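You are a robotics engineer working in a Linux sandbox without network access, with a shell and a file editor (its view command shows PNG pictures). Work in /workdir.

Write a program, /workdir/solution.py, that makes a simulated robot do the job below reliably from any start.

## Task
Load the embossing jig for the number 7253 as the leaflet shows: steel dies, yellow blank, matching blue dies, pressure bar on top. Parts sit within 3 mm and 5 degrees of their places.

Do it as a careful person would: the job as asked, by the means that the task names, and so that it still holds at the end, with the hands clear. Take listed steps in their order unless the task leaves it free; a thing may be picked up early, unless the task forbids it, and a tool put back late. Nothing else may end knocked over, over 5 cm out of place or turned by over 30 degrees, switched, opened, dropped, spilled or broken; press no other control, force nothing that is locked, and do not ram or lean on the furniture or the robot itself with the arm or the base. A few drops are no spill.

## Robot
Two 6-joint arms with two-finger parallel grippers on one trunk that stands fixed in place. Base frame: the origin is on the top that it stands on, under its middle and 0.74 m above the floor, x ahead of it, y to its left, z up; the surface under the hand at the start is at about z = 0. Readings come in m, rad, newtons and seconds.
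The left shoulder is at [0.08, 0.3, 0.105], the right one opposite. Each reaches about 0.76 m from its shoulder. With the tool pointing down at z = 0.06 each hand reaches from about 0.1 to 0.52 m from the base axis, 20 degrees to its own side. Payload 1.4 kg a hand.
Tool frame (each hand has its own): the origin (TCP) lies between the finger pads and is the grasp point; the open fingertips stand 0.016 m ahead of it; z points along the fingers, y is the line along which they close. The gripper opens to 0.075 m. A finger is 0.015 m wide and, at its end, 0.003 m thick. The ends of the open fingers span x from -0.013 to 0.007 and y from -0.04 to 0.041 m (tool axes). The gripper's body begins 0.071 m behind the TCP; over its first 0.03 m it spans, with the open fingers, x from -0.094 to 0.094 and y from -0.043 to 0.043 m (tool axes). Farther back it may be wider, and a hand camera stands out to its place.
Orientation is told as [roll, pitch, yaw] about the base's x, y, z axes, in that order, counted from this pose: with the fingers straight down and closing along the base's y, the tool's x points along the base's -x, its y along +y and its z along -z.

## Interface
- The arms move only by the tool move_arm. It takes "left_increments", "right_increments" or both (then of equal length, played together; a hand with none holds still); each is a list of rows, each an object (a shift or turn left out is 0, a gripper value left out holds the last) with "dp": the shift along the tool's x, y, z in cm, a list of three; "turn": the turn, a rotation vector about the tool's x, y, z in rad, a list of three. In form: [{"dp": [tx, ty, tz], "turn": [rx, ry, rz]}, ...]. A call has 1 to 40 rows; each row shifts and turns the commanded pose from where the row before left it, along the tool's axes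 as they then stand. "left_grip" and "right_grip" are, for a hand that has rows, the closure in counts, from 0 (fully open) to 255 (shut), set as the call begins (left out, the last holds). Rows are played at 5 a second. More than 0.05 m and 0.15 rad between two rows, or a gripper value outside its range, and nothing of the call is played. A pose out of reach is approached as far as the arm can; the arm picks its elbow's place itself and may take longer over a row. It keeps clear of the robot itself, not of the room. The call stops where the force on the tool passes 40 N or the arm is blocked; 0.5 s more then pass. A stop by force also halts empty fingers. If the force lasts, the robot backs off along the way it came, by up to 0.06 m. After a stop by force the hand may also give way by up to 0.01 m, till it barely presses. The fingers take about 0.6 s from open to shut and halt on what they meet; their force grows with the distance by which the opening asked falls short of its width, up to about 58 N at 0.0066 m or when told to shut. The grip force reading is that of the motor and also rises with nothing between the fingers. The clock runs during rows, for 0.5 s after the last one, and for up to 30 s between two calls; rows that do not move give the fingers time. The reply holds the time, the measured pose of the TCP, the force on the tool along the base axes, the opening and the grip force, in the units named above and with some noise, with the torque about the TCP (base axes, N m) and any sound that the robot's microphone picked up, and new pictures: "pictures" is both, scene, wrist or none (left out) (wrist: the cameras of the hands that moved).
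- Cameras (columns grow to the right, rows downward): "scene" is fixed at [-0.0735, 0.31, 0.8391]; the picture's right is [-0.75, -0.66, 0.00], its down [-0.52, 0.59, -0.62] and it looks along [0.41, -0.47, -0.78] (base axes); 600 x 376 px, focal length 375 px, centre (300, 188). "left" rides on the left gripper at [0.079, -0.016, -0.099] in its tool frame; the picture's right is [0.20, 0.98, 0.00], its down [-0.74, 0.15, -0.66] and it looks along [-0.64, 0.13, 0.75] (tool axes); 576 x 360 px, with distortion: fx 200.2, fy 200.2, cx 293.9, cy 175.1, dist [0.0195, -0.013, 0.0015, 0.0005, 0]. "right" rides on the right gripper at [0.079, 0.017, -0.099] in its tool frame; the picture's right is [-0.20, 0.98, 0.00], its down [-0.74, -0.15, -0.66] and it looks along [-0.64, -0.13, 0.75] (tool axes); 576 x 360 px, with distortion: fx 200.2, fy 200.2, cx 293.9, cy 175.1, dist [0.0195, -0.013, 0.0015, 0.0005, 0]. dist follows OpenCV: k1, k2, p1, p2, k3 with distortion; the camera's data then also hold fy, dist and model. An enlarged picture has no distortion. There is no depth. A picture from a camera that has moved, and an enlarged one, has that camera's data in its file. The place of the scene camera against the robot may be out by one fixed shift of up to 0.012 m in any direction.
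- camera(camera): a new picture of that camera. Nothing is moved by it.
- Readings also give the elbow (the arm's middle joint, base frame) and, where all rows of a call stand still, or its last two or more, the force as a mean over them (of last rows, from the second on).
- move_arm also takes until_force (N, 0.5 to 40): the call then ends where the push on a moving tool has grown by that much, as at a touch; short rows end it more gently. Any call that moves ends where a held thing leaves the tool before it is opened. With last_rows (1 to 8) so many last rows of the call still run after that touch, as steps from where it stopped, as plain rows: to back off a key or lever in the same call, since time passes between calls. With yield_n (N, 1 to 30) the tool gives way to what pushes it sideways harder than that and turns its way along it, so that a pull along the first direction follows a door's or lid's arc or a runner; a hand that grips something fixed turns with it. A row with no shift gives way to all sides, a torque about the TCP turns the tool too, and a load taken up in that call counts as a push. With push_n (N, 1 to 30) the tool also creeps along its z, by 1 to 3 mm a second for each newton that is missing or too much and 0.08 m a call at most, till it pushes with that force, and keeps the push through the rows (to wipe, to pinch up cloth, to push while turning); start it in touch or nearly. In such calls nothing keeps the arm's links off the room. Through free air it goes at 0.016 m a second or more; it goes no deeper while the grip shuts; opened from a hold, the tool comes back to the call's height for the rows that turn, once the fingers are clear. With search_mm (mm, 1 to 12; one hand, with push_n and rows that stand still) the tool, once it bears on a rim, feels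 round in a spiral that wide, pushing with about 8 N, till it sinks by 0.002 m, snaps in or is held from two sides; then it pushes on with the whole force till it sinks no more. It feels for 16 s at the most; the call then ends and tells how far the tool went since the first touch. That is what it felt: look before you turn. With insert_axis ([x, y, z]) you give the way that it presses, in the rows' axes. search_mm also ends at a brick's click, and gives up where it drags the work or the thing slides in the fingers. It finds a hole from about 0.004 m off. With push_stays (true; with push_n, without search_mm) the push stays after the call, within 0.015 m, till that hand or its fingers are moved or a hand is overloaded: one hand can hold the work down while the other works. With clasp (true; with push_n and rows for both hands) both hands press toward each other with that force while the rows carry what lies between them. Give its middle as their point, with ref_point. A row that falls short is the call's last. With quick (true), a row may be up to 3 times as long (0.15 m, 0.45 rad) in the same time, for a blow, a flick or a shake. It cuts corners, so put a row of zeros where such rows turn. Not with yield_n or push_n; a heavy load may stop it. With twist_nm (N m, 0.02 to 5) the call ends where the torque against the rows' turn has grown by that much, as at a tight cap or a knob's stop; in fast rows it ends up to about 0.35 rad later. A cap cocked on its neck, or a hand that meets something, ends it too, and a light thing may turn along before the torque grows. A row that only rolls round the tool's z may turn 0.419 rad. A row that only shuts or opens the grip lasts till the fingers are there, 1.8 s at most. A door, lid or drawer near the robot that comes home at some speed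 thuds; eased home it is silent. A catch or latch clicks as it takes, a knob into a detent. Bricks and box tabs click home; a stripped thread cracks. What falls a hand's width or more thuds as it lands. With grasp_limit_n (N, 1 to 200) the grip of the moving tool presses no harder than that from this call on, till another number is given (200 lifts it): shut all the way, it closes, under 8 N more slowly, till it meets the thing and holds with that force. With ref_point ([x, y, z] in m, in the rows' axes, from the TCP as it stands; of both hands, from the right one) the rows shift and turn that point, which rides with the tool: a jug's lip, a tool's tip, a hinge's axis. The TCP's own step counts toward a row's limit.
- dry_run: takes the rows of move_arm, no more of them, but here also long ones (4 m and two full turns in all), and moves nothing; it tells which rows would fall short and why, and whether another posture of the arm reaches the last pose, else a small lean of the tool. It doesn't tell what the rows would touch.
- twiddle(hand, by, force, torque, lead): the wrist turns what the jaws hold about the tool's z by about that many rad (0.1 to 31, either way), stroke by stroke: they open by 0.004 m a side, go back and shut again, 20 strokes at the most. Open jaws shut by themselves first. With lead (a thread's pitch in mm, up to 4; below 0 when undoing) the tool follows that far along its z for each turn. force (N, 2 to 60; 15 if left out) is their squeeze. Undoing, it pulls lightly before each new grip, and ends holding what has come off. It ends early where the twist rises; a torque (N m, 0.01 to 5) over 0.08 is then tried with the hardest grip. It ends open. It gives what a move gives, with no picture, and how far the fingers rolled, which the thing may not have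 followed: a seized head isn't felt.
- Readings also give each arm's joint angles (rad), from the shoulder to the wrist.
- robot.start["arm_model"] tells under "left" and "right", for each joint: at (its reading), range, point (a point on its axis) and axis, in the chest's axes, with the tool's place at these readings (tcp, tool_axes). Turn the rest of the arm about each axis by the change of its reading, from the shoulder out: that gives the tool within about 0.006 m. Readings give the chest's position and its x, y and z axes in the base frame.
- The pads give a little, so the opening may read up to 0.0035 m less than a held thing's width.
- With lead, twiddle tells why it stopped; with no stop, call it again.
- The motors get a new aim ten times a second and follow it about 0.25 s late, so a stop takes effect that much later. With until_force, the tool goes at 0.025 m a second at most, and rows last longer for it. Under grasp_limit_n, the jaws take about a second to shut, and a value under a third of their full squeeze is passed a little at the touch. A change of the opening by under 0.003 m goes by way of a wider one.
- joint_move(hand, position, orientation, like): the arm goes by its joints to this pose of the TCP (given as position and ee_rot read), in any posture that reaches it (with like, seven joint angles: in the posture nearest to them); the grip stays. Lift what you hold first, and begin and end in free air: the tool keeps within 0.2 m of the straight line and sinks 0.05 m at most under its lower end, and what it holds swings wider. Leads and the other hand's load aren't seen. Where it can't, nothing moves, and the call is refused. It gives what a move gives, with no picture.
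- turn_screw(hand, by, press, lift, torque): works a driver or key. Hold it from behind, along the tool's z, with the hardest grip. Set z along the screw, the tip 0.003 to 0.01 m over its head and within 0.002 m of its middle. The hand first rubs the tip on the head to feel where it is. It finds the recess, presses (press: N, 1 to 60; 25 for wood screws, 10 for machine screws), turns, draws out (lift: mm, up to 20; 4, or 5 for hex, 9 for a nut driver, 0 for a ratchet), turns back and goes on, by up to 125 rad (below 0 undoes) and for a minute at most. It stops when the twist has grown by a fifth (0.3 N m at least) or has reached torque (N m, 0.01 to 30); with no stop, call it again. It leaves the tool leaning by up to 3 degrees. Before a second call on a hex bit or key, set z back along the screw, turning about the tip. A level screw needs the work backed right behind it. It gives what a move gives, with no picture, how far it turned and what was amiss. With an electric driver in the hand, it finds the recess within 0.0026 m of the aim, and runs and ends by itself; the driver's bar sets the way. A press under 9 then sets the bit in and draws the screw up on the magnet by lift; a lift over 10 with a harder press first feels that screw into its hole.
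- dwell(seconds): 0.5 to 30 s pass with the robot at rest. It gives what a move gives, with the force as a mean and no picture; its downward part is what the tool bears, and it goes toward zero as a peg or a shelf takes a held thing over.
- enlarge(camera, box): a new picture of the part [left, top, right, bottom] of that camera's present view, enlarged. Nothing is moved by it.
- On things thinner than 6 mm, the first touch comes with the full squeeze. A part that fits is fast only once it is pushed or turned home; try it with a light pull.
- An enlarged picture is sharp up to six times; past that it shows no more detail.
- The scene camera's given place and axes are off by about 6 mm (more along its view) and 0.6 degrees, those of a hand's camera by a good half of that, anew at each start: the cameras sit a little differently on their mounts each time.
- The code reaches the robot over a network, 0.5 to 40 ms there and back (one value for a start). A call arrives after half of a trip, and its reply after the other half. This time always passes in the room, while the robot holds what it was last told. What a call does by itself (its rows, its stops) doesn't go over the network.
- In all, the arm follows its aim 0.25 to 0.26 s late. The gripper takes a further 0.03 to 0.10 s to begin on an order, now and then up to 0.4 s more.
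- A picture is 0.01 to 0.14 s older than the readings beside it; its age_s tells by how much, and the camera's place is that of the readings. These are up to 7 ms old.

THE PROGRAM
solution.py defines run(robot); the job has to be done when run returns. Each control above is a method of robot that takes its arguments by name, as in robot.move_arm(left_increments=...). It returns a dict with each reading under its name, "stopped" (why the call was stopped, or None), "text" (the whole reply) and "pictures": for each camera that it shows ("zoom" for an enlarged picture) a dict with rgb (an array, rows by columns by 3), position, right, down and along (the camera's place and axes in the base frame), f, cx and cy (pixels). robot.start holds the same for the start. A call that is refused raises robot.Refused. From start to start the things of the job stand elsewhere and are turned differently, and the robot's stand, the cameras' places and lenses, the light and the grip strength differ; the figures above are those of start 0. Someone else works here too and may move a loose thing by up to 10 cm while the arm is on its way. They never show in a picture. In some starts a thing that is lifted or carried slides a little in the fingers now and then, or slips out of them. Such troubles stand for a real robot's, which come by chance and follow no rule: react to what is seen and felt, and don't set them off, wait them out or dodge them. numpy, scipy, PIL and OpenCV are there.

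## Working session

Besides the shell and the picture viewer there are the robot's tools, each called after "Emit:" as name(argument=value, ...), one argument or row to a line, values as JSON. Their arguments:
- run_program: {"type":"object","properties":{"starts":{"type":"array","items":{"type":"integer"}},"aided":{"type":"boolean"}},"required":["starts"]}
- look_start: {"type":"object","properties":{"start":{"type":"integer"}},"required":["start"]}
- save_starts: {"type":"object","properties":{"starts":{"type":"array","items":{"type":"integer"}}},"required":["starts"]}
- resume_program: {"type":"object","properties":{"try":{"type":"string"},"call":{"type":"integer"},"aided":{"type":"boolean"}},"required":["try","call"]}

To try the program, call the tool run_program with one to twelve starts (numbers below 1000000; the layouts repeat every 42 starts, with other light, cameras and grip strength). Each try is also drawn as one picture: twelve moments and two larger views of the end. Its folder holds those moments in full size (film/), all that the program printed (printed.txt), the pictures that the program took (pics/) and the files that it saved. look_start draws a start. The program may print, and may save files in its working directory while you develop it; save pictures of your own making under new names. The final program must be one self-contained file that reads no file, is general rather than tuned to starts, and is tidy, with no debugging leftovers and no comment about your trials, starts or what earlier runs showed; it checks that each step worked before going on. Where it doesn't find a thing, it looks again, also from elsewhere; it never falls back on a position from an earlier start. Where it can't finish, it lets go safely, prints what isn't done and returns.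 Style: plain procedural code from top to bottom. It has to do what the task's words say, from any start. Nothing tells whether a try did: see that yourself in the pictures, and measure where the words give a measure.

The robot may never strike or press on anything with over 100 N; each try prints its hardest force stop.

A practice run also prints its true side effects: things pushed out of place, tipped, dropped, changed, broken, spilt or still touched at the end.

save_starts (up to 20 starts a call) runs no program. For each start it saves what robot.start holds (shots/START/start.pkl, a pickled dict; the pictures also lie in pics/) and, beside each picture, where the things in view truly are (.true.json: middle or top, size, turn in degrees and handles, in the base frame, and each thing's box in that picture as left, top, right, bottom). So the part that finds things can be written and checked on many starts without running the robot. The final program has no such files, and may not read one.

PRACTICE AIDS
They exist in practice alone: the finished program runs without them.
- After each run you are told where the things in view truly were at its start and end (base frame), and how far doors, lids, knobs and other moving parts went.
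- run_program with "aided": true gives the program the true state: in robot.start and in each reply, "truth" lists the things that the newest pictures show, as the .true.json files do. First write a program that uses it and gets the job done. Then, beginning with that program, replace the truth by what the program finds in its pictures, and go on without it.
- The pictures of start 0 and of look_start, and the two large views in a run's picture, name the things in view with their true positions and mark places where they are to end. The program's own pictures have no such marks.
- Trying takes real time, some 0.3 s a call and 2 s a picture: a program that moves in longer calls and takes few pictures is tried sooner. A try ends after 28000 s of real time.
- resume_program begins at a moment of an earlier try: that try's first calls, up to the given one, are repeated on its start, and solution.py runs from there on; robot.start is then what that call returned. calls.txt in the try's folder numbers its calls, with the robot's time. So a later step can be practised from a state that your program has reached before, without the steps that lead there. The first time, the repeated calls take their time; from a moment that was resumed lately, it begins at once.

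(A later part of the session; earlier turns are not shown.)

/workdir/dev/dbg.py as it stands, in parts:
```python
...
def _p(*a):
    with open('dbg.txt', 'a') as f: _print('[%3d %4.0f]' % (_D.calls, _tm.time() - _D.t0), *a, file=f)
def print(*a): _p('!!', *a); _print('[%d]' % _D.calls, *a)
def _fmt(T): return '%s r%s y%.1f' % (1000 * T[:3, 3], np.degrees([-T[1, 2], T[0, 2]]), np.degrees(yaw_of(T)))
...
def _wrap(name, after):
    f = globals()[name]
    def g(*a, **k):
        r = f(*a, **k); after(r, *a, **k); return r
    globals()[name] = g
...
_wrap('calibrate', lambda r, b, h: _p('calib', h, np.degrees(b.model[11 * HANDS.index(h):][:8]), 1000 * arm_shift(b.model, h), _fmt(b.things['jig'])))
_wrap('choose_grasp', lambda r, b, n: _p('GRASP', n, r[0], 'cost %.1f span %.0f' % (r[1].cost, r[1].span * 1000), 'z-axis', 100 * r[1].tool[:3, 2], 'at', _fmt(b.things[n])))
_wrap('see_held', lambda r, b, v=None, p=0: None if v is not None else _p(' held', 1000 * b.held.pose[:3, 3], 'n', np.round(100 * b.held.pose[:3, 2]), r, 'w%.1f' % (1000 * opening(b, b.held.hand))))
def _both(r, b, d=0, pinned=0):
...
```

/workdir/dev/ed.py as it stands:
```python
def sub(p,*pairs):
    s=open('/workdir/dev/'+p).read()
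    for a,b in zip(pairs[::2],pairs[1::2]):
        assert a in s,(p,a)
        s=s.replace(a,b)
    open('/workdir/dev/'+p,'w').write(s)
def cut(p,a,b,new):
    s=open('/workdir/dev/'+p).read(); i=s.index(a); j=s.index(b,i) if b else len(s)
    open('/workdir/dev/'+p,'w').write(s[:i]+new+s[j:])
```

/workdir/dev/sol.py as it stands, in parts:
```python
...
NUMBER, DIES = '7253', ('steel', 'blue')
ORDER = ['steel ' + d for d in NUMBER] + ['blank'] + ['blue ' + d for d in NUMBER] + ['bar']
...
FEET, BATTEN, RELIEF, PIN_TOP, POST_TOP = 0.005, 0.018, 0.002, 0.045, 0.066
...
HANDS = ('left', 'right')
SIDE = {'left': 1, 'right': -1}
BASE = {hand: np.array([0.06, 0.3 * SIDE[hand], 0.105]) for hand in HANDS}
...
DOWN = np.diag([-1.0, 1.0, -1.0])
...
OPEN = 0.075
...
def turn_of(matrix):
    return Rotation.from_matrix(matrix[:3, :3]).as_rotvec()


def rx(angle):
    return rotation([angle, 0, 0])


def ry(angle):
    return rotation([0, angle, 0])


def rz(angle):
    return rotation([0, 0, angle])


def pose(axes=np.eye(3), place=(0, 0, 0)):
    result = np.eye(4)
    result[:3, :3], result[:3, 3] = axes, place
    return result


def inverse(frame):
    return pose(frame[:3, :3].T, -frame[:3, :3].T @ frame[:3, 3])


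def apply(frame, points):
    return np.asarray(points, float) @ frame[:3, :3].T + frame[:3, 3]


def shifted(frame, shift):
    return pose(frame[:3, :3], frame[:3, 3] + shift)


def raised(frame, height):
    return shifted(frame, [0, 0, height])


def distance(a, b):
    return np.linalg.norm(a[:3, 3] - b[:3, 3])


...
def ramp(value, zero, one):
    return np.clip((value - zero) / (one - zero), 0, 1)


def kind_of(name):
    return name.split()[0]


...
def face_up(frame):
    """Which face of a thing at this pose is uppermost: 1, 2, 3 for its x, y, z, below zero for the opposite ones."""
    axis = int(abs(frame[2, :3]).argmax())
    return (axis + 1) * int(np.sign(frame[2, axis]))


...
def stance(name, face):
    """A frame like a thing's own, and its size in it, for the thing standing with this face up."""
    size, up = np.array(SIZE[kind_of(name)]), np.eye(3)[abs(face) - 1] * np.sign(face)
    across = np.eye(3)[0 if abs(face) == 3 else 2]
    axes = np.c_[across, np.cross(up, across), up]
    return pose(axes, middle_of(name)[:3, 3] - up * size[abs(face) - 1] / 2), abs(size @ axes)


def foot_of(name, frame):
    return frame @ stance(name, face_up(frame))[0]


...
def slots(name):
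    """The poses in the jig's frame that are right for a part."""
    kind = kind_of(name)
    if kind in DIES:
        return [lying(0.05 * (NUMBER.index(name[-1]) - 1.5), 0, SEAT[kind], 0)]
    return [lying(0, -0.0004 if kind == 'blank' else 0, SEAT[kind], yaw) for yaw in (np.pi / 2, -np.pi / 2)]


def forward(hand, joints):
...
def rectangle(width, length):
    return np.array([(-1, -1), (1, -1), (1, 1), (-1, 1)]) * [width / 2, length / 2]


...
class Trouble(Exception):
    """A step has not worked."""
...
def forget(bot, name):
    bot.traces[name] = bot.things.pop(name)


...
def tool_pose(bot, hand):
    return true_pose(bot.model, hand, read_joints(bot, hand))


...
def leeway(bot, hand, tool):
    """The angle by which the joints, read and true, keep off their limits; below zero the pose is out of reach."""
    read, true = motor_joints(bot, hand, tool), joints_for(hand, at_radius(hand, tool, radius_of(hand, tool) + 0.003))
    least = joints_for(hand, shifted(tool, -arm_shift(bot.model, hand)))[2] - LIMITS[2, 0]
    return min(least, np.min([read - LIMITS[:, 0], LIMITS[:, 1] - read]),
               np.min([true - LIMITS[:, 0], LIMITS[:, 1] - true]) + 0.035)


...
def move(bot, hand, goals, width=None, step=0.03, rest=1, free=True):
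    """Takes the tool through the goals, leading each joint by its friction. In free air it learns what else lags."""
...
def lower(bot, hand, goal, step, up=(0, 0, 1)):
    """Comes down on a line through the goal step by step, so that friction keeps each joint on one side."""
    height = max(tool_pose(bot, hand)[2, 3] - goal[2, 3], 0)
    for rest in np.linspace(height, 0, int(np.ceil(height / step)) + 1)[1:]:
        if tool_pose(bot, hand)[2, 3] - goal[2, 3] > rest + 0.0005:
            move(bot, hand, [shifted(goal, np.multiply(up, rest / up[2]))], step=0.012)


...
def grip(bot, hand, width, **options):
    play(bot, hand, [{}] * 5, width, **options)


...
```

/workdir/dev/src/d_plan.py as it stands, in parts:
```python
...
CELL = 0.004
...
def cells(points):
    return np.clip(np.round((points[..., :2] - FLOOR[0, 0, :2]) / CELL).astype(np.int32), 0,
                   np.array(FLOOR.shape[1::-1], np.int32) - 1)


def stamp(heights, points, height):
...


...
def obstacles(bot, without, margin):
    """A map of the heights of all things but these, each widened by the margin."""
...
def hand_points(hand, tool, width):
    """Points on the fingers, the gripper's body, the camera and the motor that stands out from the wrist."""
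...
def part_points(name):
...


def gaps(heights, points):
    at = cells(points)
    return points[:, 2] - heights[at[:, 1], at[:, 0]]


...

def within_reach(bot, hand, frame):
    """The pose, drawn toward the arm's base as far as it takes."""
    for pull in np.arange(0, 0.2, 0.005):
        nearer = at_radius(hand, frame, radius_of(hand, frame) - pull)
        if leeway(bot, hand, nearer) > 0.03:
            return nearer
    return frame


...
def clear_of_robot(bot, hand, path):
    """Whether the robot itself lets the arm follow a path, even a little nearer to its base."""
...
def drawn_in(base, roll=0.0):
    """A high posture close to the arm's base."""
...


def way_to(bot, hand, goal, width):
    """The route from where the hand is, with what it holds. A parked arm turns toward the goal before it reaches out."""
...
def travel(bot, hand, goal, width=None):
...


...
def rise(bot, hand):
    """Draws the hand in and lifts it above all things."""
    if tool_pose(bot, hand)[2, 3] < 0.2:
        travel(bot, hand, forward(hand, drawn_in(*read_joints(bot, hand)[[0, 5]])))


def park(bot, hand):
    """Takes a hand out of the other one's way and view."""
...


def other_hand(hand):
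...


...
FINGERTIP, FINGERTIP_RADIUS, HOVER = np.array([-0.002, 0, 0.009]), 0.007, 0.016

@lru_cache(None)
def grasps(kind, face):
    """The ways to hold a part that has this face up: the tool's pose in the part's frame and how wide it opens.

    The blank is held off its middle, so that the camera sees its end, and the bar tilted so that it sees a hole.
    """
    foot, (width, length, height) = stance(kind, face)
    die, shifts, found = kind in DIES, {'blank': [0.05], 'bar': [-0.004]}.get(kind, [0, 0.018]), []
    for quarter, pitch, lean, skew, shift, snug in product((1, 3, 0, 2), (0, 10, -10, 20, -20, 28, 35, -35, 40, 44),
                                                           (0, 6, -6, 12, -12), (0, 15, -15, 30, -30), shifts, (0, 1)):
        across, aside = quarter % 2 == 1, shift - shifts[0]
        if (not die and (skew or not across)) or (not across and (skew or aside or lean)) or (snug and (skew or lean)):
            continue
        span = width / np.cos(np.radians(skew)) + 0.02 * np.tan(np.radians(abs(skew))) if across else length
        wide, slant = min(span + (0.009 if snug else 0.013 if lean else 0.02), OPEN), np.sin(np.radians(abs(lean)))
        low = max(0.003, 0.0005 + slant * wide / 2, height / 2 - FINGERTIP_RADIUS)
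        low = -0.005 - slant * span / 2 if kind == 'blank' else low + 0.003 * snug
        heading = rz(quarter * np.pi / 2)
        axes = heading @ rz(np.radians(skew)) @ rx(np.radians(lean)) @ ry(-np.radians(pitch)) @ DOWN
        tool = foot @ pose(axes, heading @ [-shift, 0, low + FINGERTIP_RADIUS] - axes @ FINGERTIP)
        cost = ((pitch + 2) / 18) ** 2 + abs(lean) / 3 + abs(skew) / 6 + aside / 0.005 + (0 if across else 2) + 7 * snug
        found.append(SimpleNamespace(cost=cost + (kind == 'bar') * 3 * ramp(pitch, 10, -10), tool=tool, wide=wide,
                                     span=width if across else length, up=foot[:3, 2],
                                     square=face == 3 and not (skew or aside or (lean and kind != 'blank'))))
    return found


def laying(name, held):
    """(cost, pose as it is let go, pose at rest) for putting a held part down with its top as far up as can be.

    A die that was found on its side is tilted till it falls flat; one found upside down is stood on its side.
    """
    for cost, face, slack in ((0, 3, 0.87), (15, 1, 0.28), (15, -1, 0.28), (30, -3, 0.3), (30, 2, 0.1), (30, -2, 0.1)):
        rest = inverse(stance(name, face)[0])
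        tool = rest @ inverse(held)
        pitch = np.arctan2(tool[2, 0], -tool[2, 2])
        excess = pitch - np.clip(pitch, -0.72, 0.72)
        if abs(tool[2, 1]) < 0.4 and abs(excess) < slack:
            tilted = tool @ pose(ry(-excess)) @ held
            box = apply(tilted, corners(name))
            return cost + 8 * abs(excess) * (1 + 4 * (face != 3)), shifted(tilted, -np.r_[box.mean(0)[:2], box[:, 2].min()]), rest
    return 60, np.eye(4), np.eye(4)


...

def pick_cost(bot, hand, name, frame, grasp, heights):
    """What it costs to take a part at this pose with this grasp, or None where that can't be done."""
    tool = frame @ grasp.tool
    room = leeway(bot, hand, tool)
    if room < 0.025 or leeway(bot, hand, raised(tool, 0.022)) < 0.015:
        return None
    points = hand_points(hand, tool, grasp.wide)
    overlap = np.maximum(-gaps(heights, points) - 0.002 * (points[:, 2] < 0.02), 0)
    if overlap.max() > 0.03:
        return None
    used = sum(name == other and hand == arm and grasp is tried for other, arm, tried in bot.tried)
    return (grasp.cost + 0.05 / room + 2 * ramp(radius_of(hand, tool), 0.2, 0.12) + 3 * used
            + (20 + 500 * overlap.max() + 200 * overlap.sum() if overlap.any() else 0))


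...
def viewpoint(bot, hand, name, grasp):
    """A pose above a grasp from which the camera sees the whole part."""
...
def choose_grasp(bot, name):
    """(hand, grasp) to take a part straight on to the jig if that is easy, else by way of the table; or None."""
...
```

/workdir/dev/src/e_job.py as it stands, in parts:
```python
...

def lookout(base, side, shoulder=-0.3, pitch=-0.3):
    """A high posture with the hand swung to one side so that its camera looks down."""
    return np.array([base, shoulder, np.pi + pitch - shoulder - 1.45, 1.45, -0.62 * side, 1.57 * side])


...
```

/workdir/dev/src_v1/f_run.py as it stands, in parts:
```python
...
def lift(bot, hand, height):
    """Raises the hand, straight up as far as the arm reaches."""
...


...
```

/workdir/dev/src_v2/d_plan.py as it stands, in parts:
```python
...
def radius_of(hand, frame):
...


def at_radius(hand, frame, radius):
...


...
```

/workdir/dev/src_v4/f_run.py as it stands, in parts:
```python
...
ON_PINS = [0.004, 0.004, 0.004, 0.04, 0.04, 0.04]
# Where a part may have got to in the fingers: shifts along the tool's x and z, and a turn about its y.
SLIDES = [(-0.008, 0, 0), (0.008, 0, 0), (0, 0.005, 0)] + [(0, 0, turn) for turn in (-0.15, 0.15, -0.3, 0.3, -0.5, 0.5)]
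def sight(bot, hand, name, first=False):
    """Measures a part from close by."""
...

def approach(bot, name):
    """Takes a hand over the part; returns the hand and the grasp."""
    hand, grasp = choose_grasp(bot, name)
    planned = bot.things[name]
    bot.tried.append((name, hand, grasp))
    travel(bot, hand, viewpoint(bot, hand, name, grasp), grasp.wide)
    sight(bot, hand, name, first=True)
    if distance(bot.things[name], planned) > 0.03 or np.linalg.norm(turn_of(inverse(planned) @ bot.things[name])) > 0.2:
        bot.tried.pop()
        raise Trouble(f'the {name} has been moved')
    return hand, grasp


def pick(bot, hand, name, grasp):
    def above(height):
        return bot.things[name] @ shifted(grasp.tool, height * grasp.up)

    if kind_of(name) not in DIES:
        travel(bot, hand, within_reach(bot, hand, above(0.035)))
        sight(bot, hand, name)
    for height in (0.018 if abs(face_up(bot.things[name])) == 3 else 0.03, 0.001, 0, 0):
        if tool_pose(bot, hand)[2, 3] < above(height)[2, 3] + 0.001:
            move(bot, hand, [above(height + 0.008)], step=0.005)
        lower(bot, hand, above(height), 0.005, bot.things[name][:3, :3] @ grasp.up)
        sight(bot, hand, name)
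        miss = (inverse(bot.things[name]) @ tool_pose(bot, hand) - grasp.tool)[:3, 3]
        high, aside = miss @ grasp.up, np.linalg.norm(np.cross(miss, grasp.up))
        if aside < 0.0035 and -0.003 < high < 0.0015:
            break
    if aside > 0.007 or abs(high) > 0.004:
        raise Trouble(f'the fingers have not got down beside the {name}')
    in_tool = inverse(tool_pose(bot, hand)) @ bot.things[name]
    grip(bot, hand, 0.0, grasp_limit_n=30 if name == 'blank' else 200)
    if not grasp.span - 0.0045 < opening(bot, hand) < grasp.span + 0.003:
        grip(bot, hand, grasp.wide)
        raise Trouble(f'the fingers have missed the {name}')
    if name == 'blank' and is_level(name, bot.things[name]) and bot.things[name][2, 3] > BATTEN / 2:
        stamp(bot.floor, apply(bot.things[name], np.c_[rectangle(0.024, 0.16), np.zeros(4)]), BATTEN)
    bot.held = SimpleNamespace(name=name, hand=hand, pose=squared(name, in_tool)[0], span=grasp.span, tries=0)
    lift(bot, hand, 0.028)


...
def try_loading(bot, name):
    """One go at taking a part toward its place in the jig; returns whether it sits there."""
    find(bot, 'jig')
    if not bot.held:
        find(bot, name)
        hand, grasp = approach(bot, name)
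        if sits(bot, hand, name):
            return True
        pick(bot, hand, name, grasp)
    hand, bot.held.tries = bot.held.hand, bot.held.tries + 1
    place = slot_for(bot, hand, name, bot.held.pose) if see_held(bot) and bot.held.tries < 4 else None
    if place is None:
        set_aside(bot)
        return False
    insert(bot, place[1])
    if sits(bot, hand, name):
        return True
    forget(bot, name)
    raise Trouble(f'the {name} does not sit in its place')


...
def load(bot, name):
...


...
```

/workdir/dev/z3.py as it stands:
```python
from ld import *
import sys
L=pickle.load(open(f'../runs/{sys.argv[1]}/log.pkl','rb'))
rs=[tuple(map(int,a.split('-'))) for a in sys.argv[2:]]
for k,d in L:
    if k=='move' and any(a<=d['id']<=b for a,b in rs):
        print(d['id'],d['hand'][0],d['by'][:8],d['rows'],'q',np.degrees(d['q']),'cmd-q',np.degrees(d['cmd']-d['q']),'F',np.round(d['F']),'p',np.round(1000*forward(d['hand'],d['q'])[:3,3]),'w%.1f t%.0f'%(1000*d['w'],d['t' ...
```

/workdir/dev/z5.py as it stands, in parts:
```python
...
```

```bash
cd /workdir/dev; python - <<'EOF'
from ed import *
sub('src/d_plan.py','''    if tool_pose(bot, hand)[2, 3] < 0.2:
        travel(''','''    if tool_pose(bot, hand)[2, 3] < 0.2 or radius_of(hand, tool_pose(bot, hand)) > 0.3:
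        travel(''')
sub('src/e_job.py','shoulder=-0.3, pitch=-0.3','shoulder=-0.35, pitch=-0.3')
cut('src/d_plan.py','@lru_cache(None)\ndef grasps','def laying','''@lru_cache(None)
def grasps(kind, face):
    """The ways to hold a part that has this face up: the tool's pose in the part's frame and how wide it opens.

    The blank is held off its middle, so that the camera sees its end, and the bar tilted so that it sees a hole.
    A snug grasp opens less, for narrow places; a shallow one takes the blank from the bare table.
    """
    foot, (width, length, height) = stance(kind, face)
    die, shifts, found = kind in DIES, {'blank': [0.05], 'bar': [-0.004]}.get(kind, [0, 0.018]), []
    for quarter, pitch, lean, skew, shift, snug, shallow in product(
            (1, 3, 0, 2) if die else (1, 3), (0, 10, -10, 20, -20, 28, 35, -35, 40, 44), (0, 6, -6, 12, -12),
            (0, 15, -15, 30, -30) if die else (0,), shifts, (0, 1), (0, 1) if kind == 'blank' else (0,)):
        across, aside = quarter % 2 == 1, shift - shifts[0]
        if (not across and (skew or aside or lean)) or ((snug or shallow) and (skew or lean)):
            continue
        span = width / np.cos(np.radians(skew)) + 0.02 * np.tan(np.radians(abs(skew))) if across else length
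        wide, slant = min(span + (0.009 if snug else 0.013 if lean else 0.02), OPEN), np.sin(np.radians(abs(lean)))
        low = max(0.003, 0.0005 + slant * wide / 2, height / 2 - FINGERTIP_RADIUS) + 0.003 * snug
        if kind == 'blank':
            low = -0.001 if shallow else -0.005 - slant * span / 2
        heading = rz(quarter * np.pi / 2)
        axes = heading @ rz(np.radians(skew)) @ rx(np.radians(lean)) @ ry(-np.radians(pitch)) @ DOWN
        tool = foot @ pose(axes, heading @ [-shift, 0, low + FINGERTIP_RADIUS] - axes @ FINGERTIP)
        cost = ((pitch + 2) / 18) ** 2 + abs(lean) / 3 + abs(skew) / 6 + aside / 0.005 + 7 * snug + 12 * shallow
        cost += (0 if across else 2) + (kind == 'bar') * 3 * ramp(pitch, 10, -10)
        found.append(SimpleNamespace(cost=cost, tool=tool, wide=wide, span=width if across else length, up=foot[:3, 2],
                                     square=face == 3 and not (skew or aside or (lean and kind != 'blank'))))
    return found


''')
sub('src/d_plan.py','''    if overlap.max() > 0.03:
''','''    if overlap.max() > 0.03 or points[:, 2].min() < frame_floor - 0.0015:
''') if 0 else None
s=open('src/d_plan.py').read().rstrip('\n')+'''


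def choose_slide(bot, name):
    """(hand, tool's pose, shift) to slide a die to a better place with the shut fingertips on its top, or None."""
    frame, heights, options = bot.things[name], obstacles(bot, [name], 0.004), []
    room = CELL * cv2.distanceTransform(np.uint8(heights == 0), cv2.DIST_L2, 3)
    top = apply(foot_of(name, frame), [0, 0, stance(name, face_up(frame))[1][2]])
    for hand, angle, length in product(HANDS, np.arange(24) * np.pi / 12, (0.04, 0.07, 0.1, 0.13, 0.16)):
        shift = length * rz(angle)[:, 0]
        swept = np.vstack([apply(frame, part_points(name)) + s * shift for s in np.linspace(0.1, 1, 16)])
        if radius_of(hand, frame) < 0.76 and value_at(heights, swept).max() == 0:
            options.append((abs(radius_of(hand, shifted(frame, shift)) - 0.4) + 0.2 * length
                            - min(value_at(room, top + shift), 0.07), hand, shift))
    for _, hand, shift in sorted(options, key=lambda option: option[0])[:30]:
        bearing = np.arctan2(*(top - BASE[hand])[1::-1])
        for tilt, roll in product(np.arange(0.1, 1.15, 0.1), (np.pi / 2, -np.pi / 2)):
            axes = rz(bearing) @ ry(-tilt) @ rz(roll) @ DOWN
            tool = pose(axes, top - axes @ [0, 0, 0.015])
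            path = [raised(tool, 0.04)] + [shifted(tool, s * shift) for s in np.linspace(0, 1, 9)]
            if all(leeway(bot, hand, at_radius(hand, step, radius_of(hand, step) + 0.008)) > 0.04
                   and clearance(heights, hand_points(hand, step, 0)) > 0.005 for step in path):
                park(bot, other_hand(hand))
                way = way_to(bot, hand, path[0], 0)
                if way and clear_of_robot(bot, hand, way + path):
                    return hand, tool, shift
    return None


'''
open('src/d_plan.py','w').write(s)
cut('src/d_plan.py','def gaps','def within_reach','''def value_at(image, points):
    at = cells(points)
    return image[at[..., 1], at[..., 0]]


def clearance(heights, points):
    return (points[:, 2] - value_at(heights, points)).min()


''')
sub('src/d_plan.py','np.maximum(-gaps(heights, points) - 0.002 * (points[:, 2] < 0.02), 0)','np.maximum(value_at(heights, points) - points[:, 2] - 0.002 * (points[:, 2] < 0.02), 0)')
cut('src/f_run.py','def approach','def pick','''def slide(bot, name):
    """Slides a die that no hand can take to a better place."""
    planned, choice = bot.things[name], choose_slide(bot, name) if kind_of(name) in DIES else None
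    if choice is None:
        forget(bot, name)
        raise Trouble(f'no hand can take the {name} where it lies')
    hand, tool, shift = choice
    travel(bot, hand, raised(tool, 0.04), 0.0)
    sight(bot, hand, name, first=True)
    check_unmoved(bot, name, planned)
    for height in (0.02, 0.008):
        lower(bot, hand, shifted(tool, (bot.things[name] - planned)[:3, 3] + [0, 0, height]), 0.007)
        sight(bot, hand, name)
    pressing = shifted(tool, (bot.things[name] - planned)[:3, 3] - [0, 0, PRESS])
    move(bot, hand, [pressing], step=0.004, rest=2, free=False)
    move(bot, hand, [shifted(pressing, shift)], step=0.006, free=False)
    bot.things[name] = shifted(bot.things[name], shift)
    forget(bot, name)
    lift(bot, hand, 0.06)
    grip(bot, hand, OPEN)


def check_unmoved(bot, name, planned):
    if distance(bot.things[name], planned) > 0.03 or np.linalg.norm(turn_of(inverse(planned) @ bot.things[name])) > 0.2:
        raise Trouble(f'the {name} has been moved')


def approach(bot, hand, name, grasp):
    """Takes the hand over the part and looks at it."""
    planned = bot.things[name]
    bot.tried.append((name, hand, grasp))
    travel(bot, hand, viewpoint(bot, hand, name, grasp), grasp.wide)
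    sight(bot, hand, name, first=True)
    check_unmoved(bot, name, planned)


''')
sub('src/f_run.py','''        hand, grasp = approach(bot, name)
''','''        choice = choose_grasp(bot, name)
        if choice is None:
            slide(bot, name)
            return False
        hand, grasp = choice
        approach(bot, hand, name, grasp)
''','''    in_tool = inverse(tool_pose(bot, hand)) @ bot.things[name]
''','''    in_tool = inverse(tool_pose(bot, hand)) @ bot.things[name]
    if name == 'blank' and bot.things[name][2, 3] < 0.005:
        move(bot, hand, [above(-0.005)], step=0.002, rest=2, free=False)
''','''# Where a part may''','''PRESS = 0.012
# Where a part may''')
sub('dbg.py',"_p('GRASP', n, r[0]","r and _p('GRASP', n, r[0]","_wrap('see_held'","""_wrap('choose_slide', lambda r, b, n: r and _p('SLIDE', n, r[0], 'z-axis', 100 * r[1][:3, 2], 'x', 100 * r[1][:3, 0], 'shift', 1000 * r[2], 'at', _fmt(b.things[n])))
_wrap('see_held'""")
EOF
./build.sh dbg.py opt.py; python z5.py >/dev/null; cat > z6.py <<'EOF'
from ld import *
import time,sol,sys
for s in sys.argv[1:]:
    d,n=pickle.load(open(f'st_{s}.pkl','rb')); bot=SimpleNamespace(**d); bot.tried=[]
    bot.robot=SimpleNamespace(dry_run=lambda **k:{'text':''}); sol.park=lambda *a:None
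    for h in HANDS:
        T=forward(h,drawn_in(1.1*SIDE[h])); bot.arms[h].parked=True
        bot.reading[h+'_position']=T[:3,3]; bot.reading[h+'_ee_rot']=Rotation.from_matrix(T[:3,:3]@DOWN).as_euler('xyz')
    out=[]
    for name in ORDER:
        if name not in bot.things: continue
        t=time.time(); r=choose_grasp(bot,name)
        if r:
            c=pick_cost(bot,r[0],name,bot.things[name],r[1],obstacles(bot,[name],0.004))
            out.append('%s:%s%.0f%s'%(name[0]+name[-1],r[0][0],c,'' if time.time()-t<2 else '(%.0fs)'%(time.time()-t)))
        else:
            r=choose_slide(bot,name); out.append(f'{name} SLIDE {r and (r[0],100*r[1][:3,2],1000*r[2])} {time.time()-t:.1f}s')
        if name=='blank': stamp(bot.floor, apply(bot.things[name], np.c_[rectangle(0.024, 0.16), np.zeros(4)]), BATTEN)
        bot.loaded[name]=slots(name)[0]; del bot.things[name]
    print(s,*out)
EOF
python z6.py 0 1 2 3 4 5 7 10 11 15 16 17 20 21
```

```text
0 s7:l1 s2:l1 s5:r1 s3:r0 bk:l1 b7:r4 b2:r1 b5:r0 b3:r0 br:r1
1 s7:l1 s2:l1 s5:l1 s3:r0 bk:l1 b7:r0 b2:r0 b5:r0 b3:r1 br:r3
2 s7:l0 s2:l0 s5:l0 s3:l3 bk:l1 b7:r1 b2:r0 b5:r0 b3:r1 br:r1
3 s7:l0 s2:l1 s5:l1 s3:l2 bk:l0 b7:r7 b2:r0 b5:l2 b3:r0 br:r1
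4 s7:r3 s2:r1 s5:r0 s3:r0 bk:r0 b7:r4 b2:r0 b5:r2 b3:r3 br:r1
5 s7:l1 s2:l1 s5:r0 s3:l2 bk:l1 b7:l1 b2:r1 b5:r0 b3:r0 br:r1
7 s7:r0 s2:l0 s5:r0 s3:l5 bk:l1 b7:r0 b2:r0 b5:r0 b3:r7 br:r1
10 s7:l0 s2:l1 s5:l0 s3:l6 bk:l2 b7:l0 b2:l0 b5:r1 b3:l0 br:l1
11 s7:l0 s2:l0 steel 5 SLIDE ('left', array([ 71.1,  -9.8, -69.7]), array([-86.6,  50. ,   0. ])) 0.4s s3:l0 bk:l0 b7:l1 b2:r1 b5:l0 b3:l0 br:l1
15 s7:l3 s2:r0 s5:r0 s3:r0 bk:r3 b7:r0 b2:r0 b5:r0 b3:r0 br:r1
16 s7:r2 s2:r0 s5:r3 s3:r0 bk:r0 b7:r0 b2:r0 b5:r2 b3:r0 br:r3
17 s7:l1 s2:l0 s5:l1 s3:l6 bk:l4 b7:l0 b2:l1 b5:l0 b3:l2 br:r1
20 s7:l0 s2:l0 s5:l2 s3:l2 bk:l1 b7:r4 b2:r0 b5:r0 b3:r0 br:r1
21 steel 7 SLIDE ('left', array([ 71.1,  -9.8, -69.7]), array([-138.6,  -80. ,    0. ])) 0.3s s2:l0 s5:l1 s3:l7 bk:l1 b2:r2 b5:l0 b3:l2 br:l1
```

View /workdir/dev/o1.png

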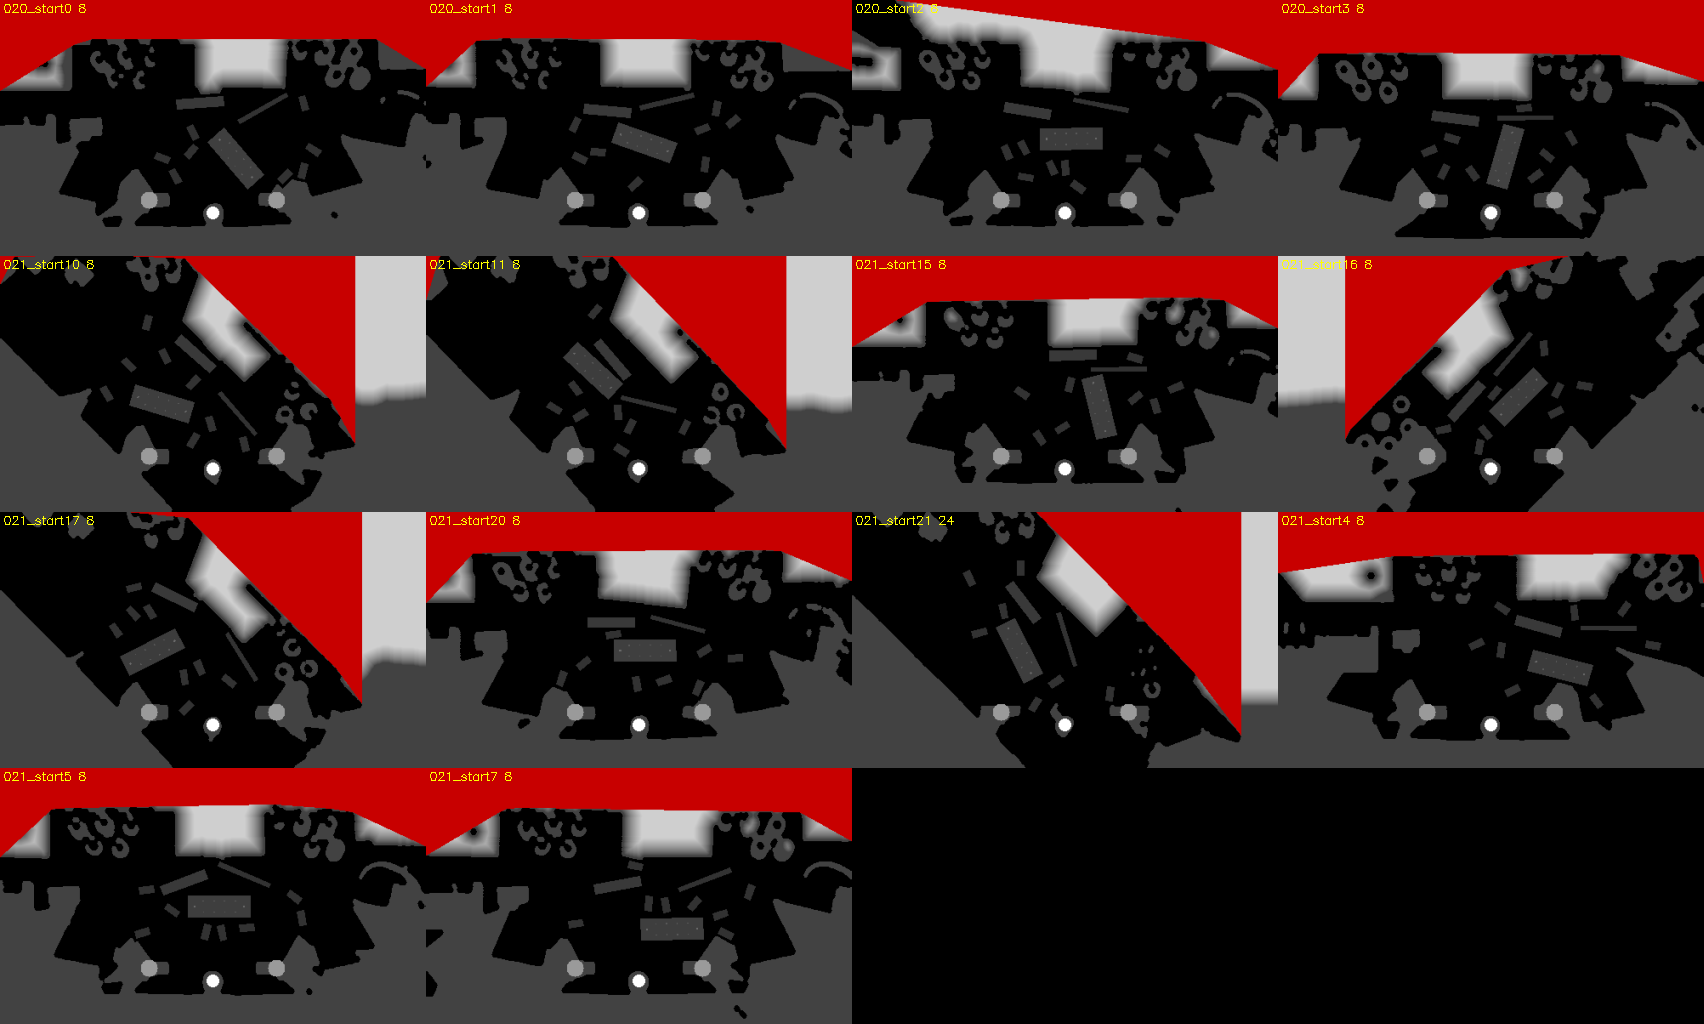

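```bash
cd /workdir/dev; python - <<'EOF'
from ed import *
sub('src/d_plan.py',' + 7 * snug + 12 * shallow',' + 7 * snug',
'''up=foot[:3, 2],
''','''up=foot[:3, 2],
                                     shallow=shallow,
''',
'''    if room < 0.025 or leeway(bot, hand, raised(tool, 0.022)) < 0.015:
        return None
''','''    if room < 0.025 or leeway(bot, hand, raised(tool, 0.022)) < 0.015:
        return None
    if name == 'blank' and grasp.shallow != (apply(frame, grasp.tool[:3, 3] * [1, 1, 0])[2] < 0.007):
        return None
''')
sub('src/f_run.py',"    if name == 'blank' and bot.things[name][2, 3] < 0.005:\n","    if grasp.shallow:\n")
EOF
echo "VERBOSE=1; STOP='steel 2'; BUDGET=200; RESUME='/workdir/dev/st_21.pkl'" > opt2.py; ./build.sh dbg.py opt2.py
```

```text
(no output)
```

Emit:
resume_program(
  try="021_start21",
  call=119,
  aided=true,
)

```text
start 21: the program ran to its end; ended at 382 s after 141 calls; force stops 0; side effects: none; picture: runs/023_start21/film.png
truly, at the start (base frame, m): embossing jig middle [0.327, 0.209, 0.036], turned -152.0 degrees; plate blank middle [0.578, 0.203, 0.019], turned -142.0 degrees; pressure bar middle [0.408, -0.01, 0.007], turned -163.0 degrees; steel die middle [0.739, 0.216, 0.008], turned 90.0 degrees; steel die middle [0.435, 0.403, 0.008], turned -164.0 degrees; steel die middle [0.536, 0.295, 0.008], turned 102.0 degrees; steel die middle [0.686, 0.456, 0.008], turned 116.0 degrees; nylon die middle [0.075, 0.049, 0.007], turned -124.0 degrees; nylon die middle [0.145, -0.211, 0.007], turned 83.0 degrees; nylon die middle [0.208, 0.04, 0.007], turned 33.0 degrees; nylon die middle [0.1, 0.139, 0.007], turned 59.0 degrees; reflective tape roll middle [0.255, -0.339, 0.013], turned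 135.0 degrees; reflective tape roll middle [0.361, -0.375, 0.013], turned 135.0 degrees; reflective tape roll middle [0.449, -0.315, 0.013], turned 135.0 degrees; reflective tape roll middle [0.269, -0.453, 0.013], turned 135.0 degrees; reflective tape roll middle [0.17, -0.41, 0.013], turned 135.0 degrees
truly, at the end (base frame, m): embossing jig middle [0.327, 0.209, 0.036], turned -152.0 degrees; plate blank middle [0.552, 0.194, 0.019], turned -142.0 degrees; pressure bar middle [0.408, -0.01, 0.007], turned -163.0 degrees; steel die middle [0.393, 0.244, 0.029], turned -152.0 degrees; steel die middle [0.435, 0.403, 0.008], turned -164.0 degrees; steel die middle [0.536, 0.295, 0.008], turned 102.0 degrees; steel die middle [0.686, 0.456, 0.008], turned 116.0 degrees; nylon die middle [0.075, 0.049, 0.007], turned -124.0 degrees; nylon die middle [0.145, -0.211, 0.007], turned 83.0 degrees; nylon die middle [0.208, 0.04, 0.007], turned 33.0 degrees; nylon die middle [0.1, 0.139, 0.007], turned 59.0 degrees; wooden batten middle [0.578, 0.203, 0.009], turned -142.0 degrees; reflective tape roll middle [0.17, -0.41, 0.013], turned 135.0 degrees; reflective tape roll middle [0.269, -0.453, 0.013], turned 135.0 degrees; reflective tape roll middle [0.255, -0.339, 0.013], turned 135.0 degrees; reflective tape roll middle [0.361, -0.375, 0.013], turned 135.0 degrees
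[161] The fingers have missed the steel 7.
[165] The steel 7 has been moved.
[201] The left arm has not got to its goal.
```

```bash
cd /workdir/dev; cut -c1-190 ../runs/023_start21/dbg.txt | grep -v "both\| held"; python z3.py 023_start21 119-165 | cut -c1-190
```

```text
[119    0] === LOAD steel 7 call 119
[121    3] SLIDE steel 7 left z-axis [ 71.1  -9.8 -69.7] x [-13.6 -99.1  -0. ] shift [-138.6  -80.     0. ] at [739.  206.5   0. ] r[-0.  0.] y89.3
[124   10]  sight [732.9 206.8  -0.7] r[0. 0.] y89.1 TRUE[739 216 z0 y90 t0] tool [ 3.5  3.8 74.1] q0.92
[127   12]  sight [732.3 206.6   0.5] r[0. 0.] y89.1 TRUE[739 216 z0 y90 t0] tool [ 2.5  9.2 45.4] q0.89
[130   14]  sight [732.3 206.7  -0.7] r[-0.  0.] y89.0 TRUE[739 216 z0 y90 t0] tool [ 1.   9.6 40.2] q0.89
[141   34]  NEAR left steel 7 none TRUE[733 213 z0 y90 t0] q0.20
[143   36] GRASP steel 7 left cost 19.1 span 32 z-axis [-21.8 -67.6 -70.4] at [726.7 206.   -0. ] r[0. 0.] y90.3
[145   41]  sight [727.8 207.8  -0.5] r[0. 0.] y89.7 TRUE[733 213 z0 y90 t0] tool [-1.6 26.5 69.5] q0.85
[151   45]  sight [727.4 207.7   1. ] r[0. 0.] y89.8 TRUE[733 213 z0 y90 t0] tool [ 3.5 25.1 34.7] q0.80
[155   48]  sight [726.4 207.2   1.1] r[0. 0.] y89.7 TRUE[733 213 z0 y90 t0] tool [ 3.5 24.1 20.9] q0.74
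[157   49]  sight [726.6 206.6   1.2] r[0. 0.] y89.6 TRUE[733 213 z0 y90 t0] tool [ 3.6 24.5 20.8] q0.74
[159   50]  sight [726.4 205.8   0.2] r[0. 0.] y89.6 TRUE[733 213 z0 y90 t0] tool [ 3.6 24.6 20.8] q0.73
[161   53] !! The fingers have missed the steel 7.
[163   55] GRASP steel 7 left cost 19.1 span 32 z-axis [-21.8 -67.6 -70.4] at [726.4 205.8   0.2] r[0. 0.] y89.6
[165   57]  sight [744.2 202.8  -0.4] r[ 0. -0.] y46.0 TRUE[749 208 z0 y47 t0] tool [-26.6  36.9  65.6] q0.97
[165   57] !! The steel 7 has been moved.
[167   59] SLIDE steel 7 left z-axis [ 77.6 -11.  -62.2] x [-14.1 -99.   -0. ] shift [-67.6 -18.1   0. ] at [744.2 202.8  -0.4] r[ 0. -0.] y46.0
[169   64]  sight [742.6 201.7  -0.5] r[ 0. -0.] y46.3 TRUE[749 208 z0 y47 t0] tool [-7.2 10.9 59.3] q0.95
[173   66]  sight [742.2 201.8  -0.9] r[ 0. -0.] y46.6 TRUE[749 208 z0 y47 t0] tool [-5.7  9.5 48.1] q0.84
[177   69]  sight [742.  200.2  -0.7] r[ 0. -0.] y46.1 TRUE[749 208 z0 y47 t0] tool [-5.3 10.9 31.7] q0.89
[184   80]  NEAR left steel 7 [734.1 199.    1.5] r[-0.2 -1. ] y47.5 tilt 1 TRUE[741 208 z0 y48 t0] q0.97
[185   81] GRASP steel 7 left cost 16.6 span 32 z-axis [ 32.4 -63.2 -70.4] at [734.1 199.    1.5] r[-0.2 -1. ] y47.5
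[187   85]  sight [736.3 198.6  -1. ] r[0. 0.] y47.3 TRUE[741 208 z0 y48 t0] tool [-8.7 35.7 69. ] q0.85
[191   89]  sight [734.7 199.9   0.2] r[ 0. -0.] y46.9 TRUE[741 208 z0 y48 t0] tool [-7.8 29.5 28.9] q0.74
[195   91]  sight [736.9 201.5  -0.7] r[0. 0.] y49.7 TRUE[741 208 z0 y48 t0] tool [-4.4 25.7 20.5] q0.66
[197   93]  sight [737.1 200.6  -1.1] r[0. 0.] y49.9 TRUE[741 208 z0 y48 t0] tool [-4.4 26.8 20.4] q0.70
[199   94]  sight [738.1 200.   -1.1] r[0. 0.] y49.1 TRUE[741 208 z0 y48 t0] tool [-5.  27.9 20.5] q0.69
[201   98] !! The left arm has not got to its goal.
[217  123]  aside
[218  124] GRASP steel 7 left cost 0.0 span 32 z-axis [   0.    0. -100.] at [409.1 123.8   0. ] r[-0.  0.] y149.6
[220  130]  sight [408.1 119.    0.8] r[-0.  0.] y148.5 TRUE[414 123 z0 y149 t0] tool [ 5.3 -9.2 63.8] q0.90
[227  135]  sight [407.1 117.5   0.2] r[-0.  0.] y148.4 TRUE[414 123 z0 y149 t0] tool [-1.  -3.4 37.3] q0.85
[232  139]  sight [406.8 117.6   0.4] r[-0.  0.] y148.3 TRUE[414 123 z0 y149 t0] tool [-0.4 -2.1 19.8] q0.84
[260  190] SEATED steel 7 [-0.1  0.1 -0.3] r[ 0.5 -0.1] y-0.2 q0.97 jig [320.9 205.    5.9] r[0.2 0.4] y-152.8 TRUE[327 209 z0 y-152 t0]
[260  190] end
120 r swing_to 15 q [-62.2 -25.7  99.9  83.2   0.3  -0.3] cmd-q [-1.1 -0.6  0.9 -0.1  0.1  0.9] F [ 1. -1.  1.] p [ 143. -456.  229.] w74.8 t204
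123 l travel 41 q [-2.5 62.4 37.6 33.1 -3.7 81.8] cmd-q [-0.1  0.2  0.9 -0.8 -0.1  0.5] F [ 1. -0.  1.] p [731. 216.  77.] w0.1 t214
125 l lower 2 q [-2.7 61.7 43.4 30.8 -3.7 82.4] cmd-q [-0.1 -1.5  0.5 -0.9 -0.3  0.4] F [ 2.  1. -1.] p [722. 215.  50.] w0.1 t215
126 l lower 2 q [-2.6 60.3 47.9 25.2 -3.8 82.7] cmd-q [-0.2 -0.8  0.3 -0.4 -0.3  0.2] F [ 4. -1.  0.] p [726. 215.  49.] w0.1 t216
128 l lower 2 q [-2.8 60.3 49.  24.3 -3.7 82.8] cmd-q [-0.1  0.1  0.1 -0.2 -0.4 -0.1] F [1. 0. 1.] p [725. 213.  43.] w0.1 t217
129 l lower 2 q [-2.8 60.5 49.  24.  -3.7 82.7] cmd-q [-0.   0.4  0.9 -1.  -0.5 -0.4] F [ 1.  0. -0.] p [726. 213.  43.] w0.1 t218
131 l slide 9 q [-2.7 61.  52.1 19.1 -3.9 82.7] cmd-q [-0.   1.2  0.8 -0.3 -0.4 -0.4] F [-1.  0.  2.] p [728. 214.  28.] w0.1 t220
132 l slide 29 q [-14.4  34.3 103.8  -4.6   4.6  90.5] cmd-q [-0.2 -0.6  0.4  0.  -0.1  0.3] F [ 3. -1. -1.] p [588. 133.  13.] w0.1 t226
133 l lift 11 q [-14.4  28.2  99.2   6.1   4.5  90.4] cmd-q [-0.1 -0.8 -0.8  0.5 -0.   0.1] F [-0.  0. -2.] p [588. 133.  70.] w0.1 t229
134 l slide 5 q [-14.4  28.   98.9   6.6   4.5  90.4] cmd-q [-0.1 -0.6 -0.6  0.  -0.   0.1] F [-0.  1. -2.] p [587. 133.  71.] w74.7 t231
144 l travel 36 q [ -7.5  64.   28.6  41.   -7.4 -28. ] cmd-q [ 0.2  2.1 -2.9  1.6 -0.4 -0.3] F [-3.  1. -1.] p [707. 214.  75.] w61.5 t243
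146 l lower 2 q [ -6.9  68.7  19.2  46.6  -8.2 -28.9] cmd-q [ 0.1  1.3 -1.2  0.7 -0.2 -0.2] F [-2.  0. -1.] p [709. 219.  73.] w61.5 t244
147 l lower 2 q [ -6.9  67.   26.1  43.   -8.2 -28.8] cmd-q [ 0.1  0.5 -2.6  1.1  0.1 -0.1] F [ 3. -1.  1.] p [705. 219.  54.] w61.5 t245
148 l lower 2 q [ -7.   65.9  30.2  39.2  -8.1 -28.7] cmd-q [ 0.1 -0.2 -1.   0.2  0.1 -0.2] F [ 5. -1.  1.] p [708. 218.  48.] w61.5 t246
149 l lower 2 q [ -7.   65.   32.6  37.4  -8.1 -28.8] cmd-q [ 0.2 -0.2 -1.   0.2  0.1 -0.2] F [ 5. -1.  0.] p [708. 218.  45.] w61.5 t247
150 l lower 2 q [ -6.9  64.8  33.8  36.3  -8.2 -28.9] cmd-q [ 0.1 -0.3 -0.6 -0.2  0.2 -0.2] F [ 4. -0.  1.] p [709. 219.  41.] w61.5 t248
152 l lower 2 q [ -7.   64.6  35.4  34.8  -8.  -28.7] cmd-q [ 0.1 -0.7  0.2 -0.6  0.1  0.1] F [ 3. -1.  0.] p [709. 219.  37.] w61.5 t249
153 l lower 2 q [ -6.9  64.4  37.3  33.2  -8.  -28.8] cmd-q [-0.  -0.8  0.2 -0.7  0.1  0.2] F [ 3. -0.  1.] p [709. 219.  30.] w61.5 t250
154 l lower 2 q [ -7.   64.1  38.4  32.2  -7.9 -28.7] cmd-q [-0.  -0.8  0.5 -0.9  0.1  0.2] F [ 4. -1.  1.] p [709. 218.  28.] w61.5 t251
156 l lower 2 q [ -7.   63.6  39.7  31.2  -8.1 -28.8] cmd-q [-0.1 -0.7  0.5 -0.8  0.1  0.2] F [ 4. -0.  1.] p [709. 218.  28.] w61.5 t252
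158 l lower 2 q [ -7.1  63.4  40.3  30.7  -8.  -28.7] cmd-q [-0.   0.5 -0.7  0.2 -0.1 -0. ] F [-0.  0.  1.] p [708. 217.  27.] w61.3 t253
160 l pick 5 q [ -7.2  62.9  40.9  29.   -8.3 -28.8] cmd-q [ 0.1  1.  -1.3  2.   0.2  0. ] F [ 4. -2.  1.] p [713. 214.  33.] w0.0 t255
161 l pick 5 q [ -7.2  63.   40.5  30.3  -8.2 -28.7] cmd-q [ 0.1  0.8 -0.9  0.7  0.1 -0. ] F [-0.  1. -0.] p [710. 215.  30.] w61.1 t257
162 l lift 11 q [ -7.3  60.   33.5  40.5  -8.1 -28.8] cmd-q [ 0.  -0.1 -1.5  0.6 -0.1 -0. ] F [-1.  0. -0.] p [698. 216.  87.] w61.1 t260
164 l travel 7 q [ -7.2  63.8  29.6  41.1  -8.  -28.8] cmd-q [ 0.2  2.7 -4.1  1.8 -0.   0.1] F [-3.  0. -0.] p [705. 217.  71.] w61.1 t262
```

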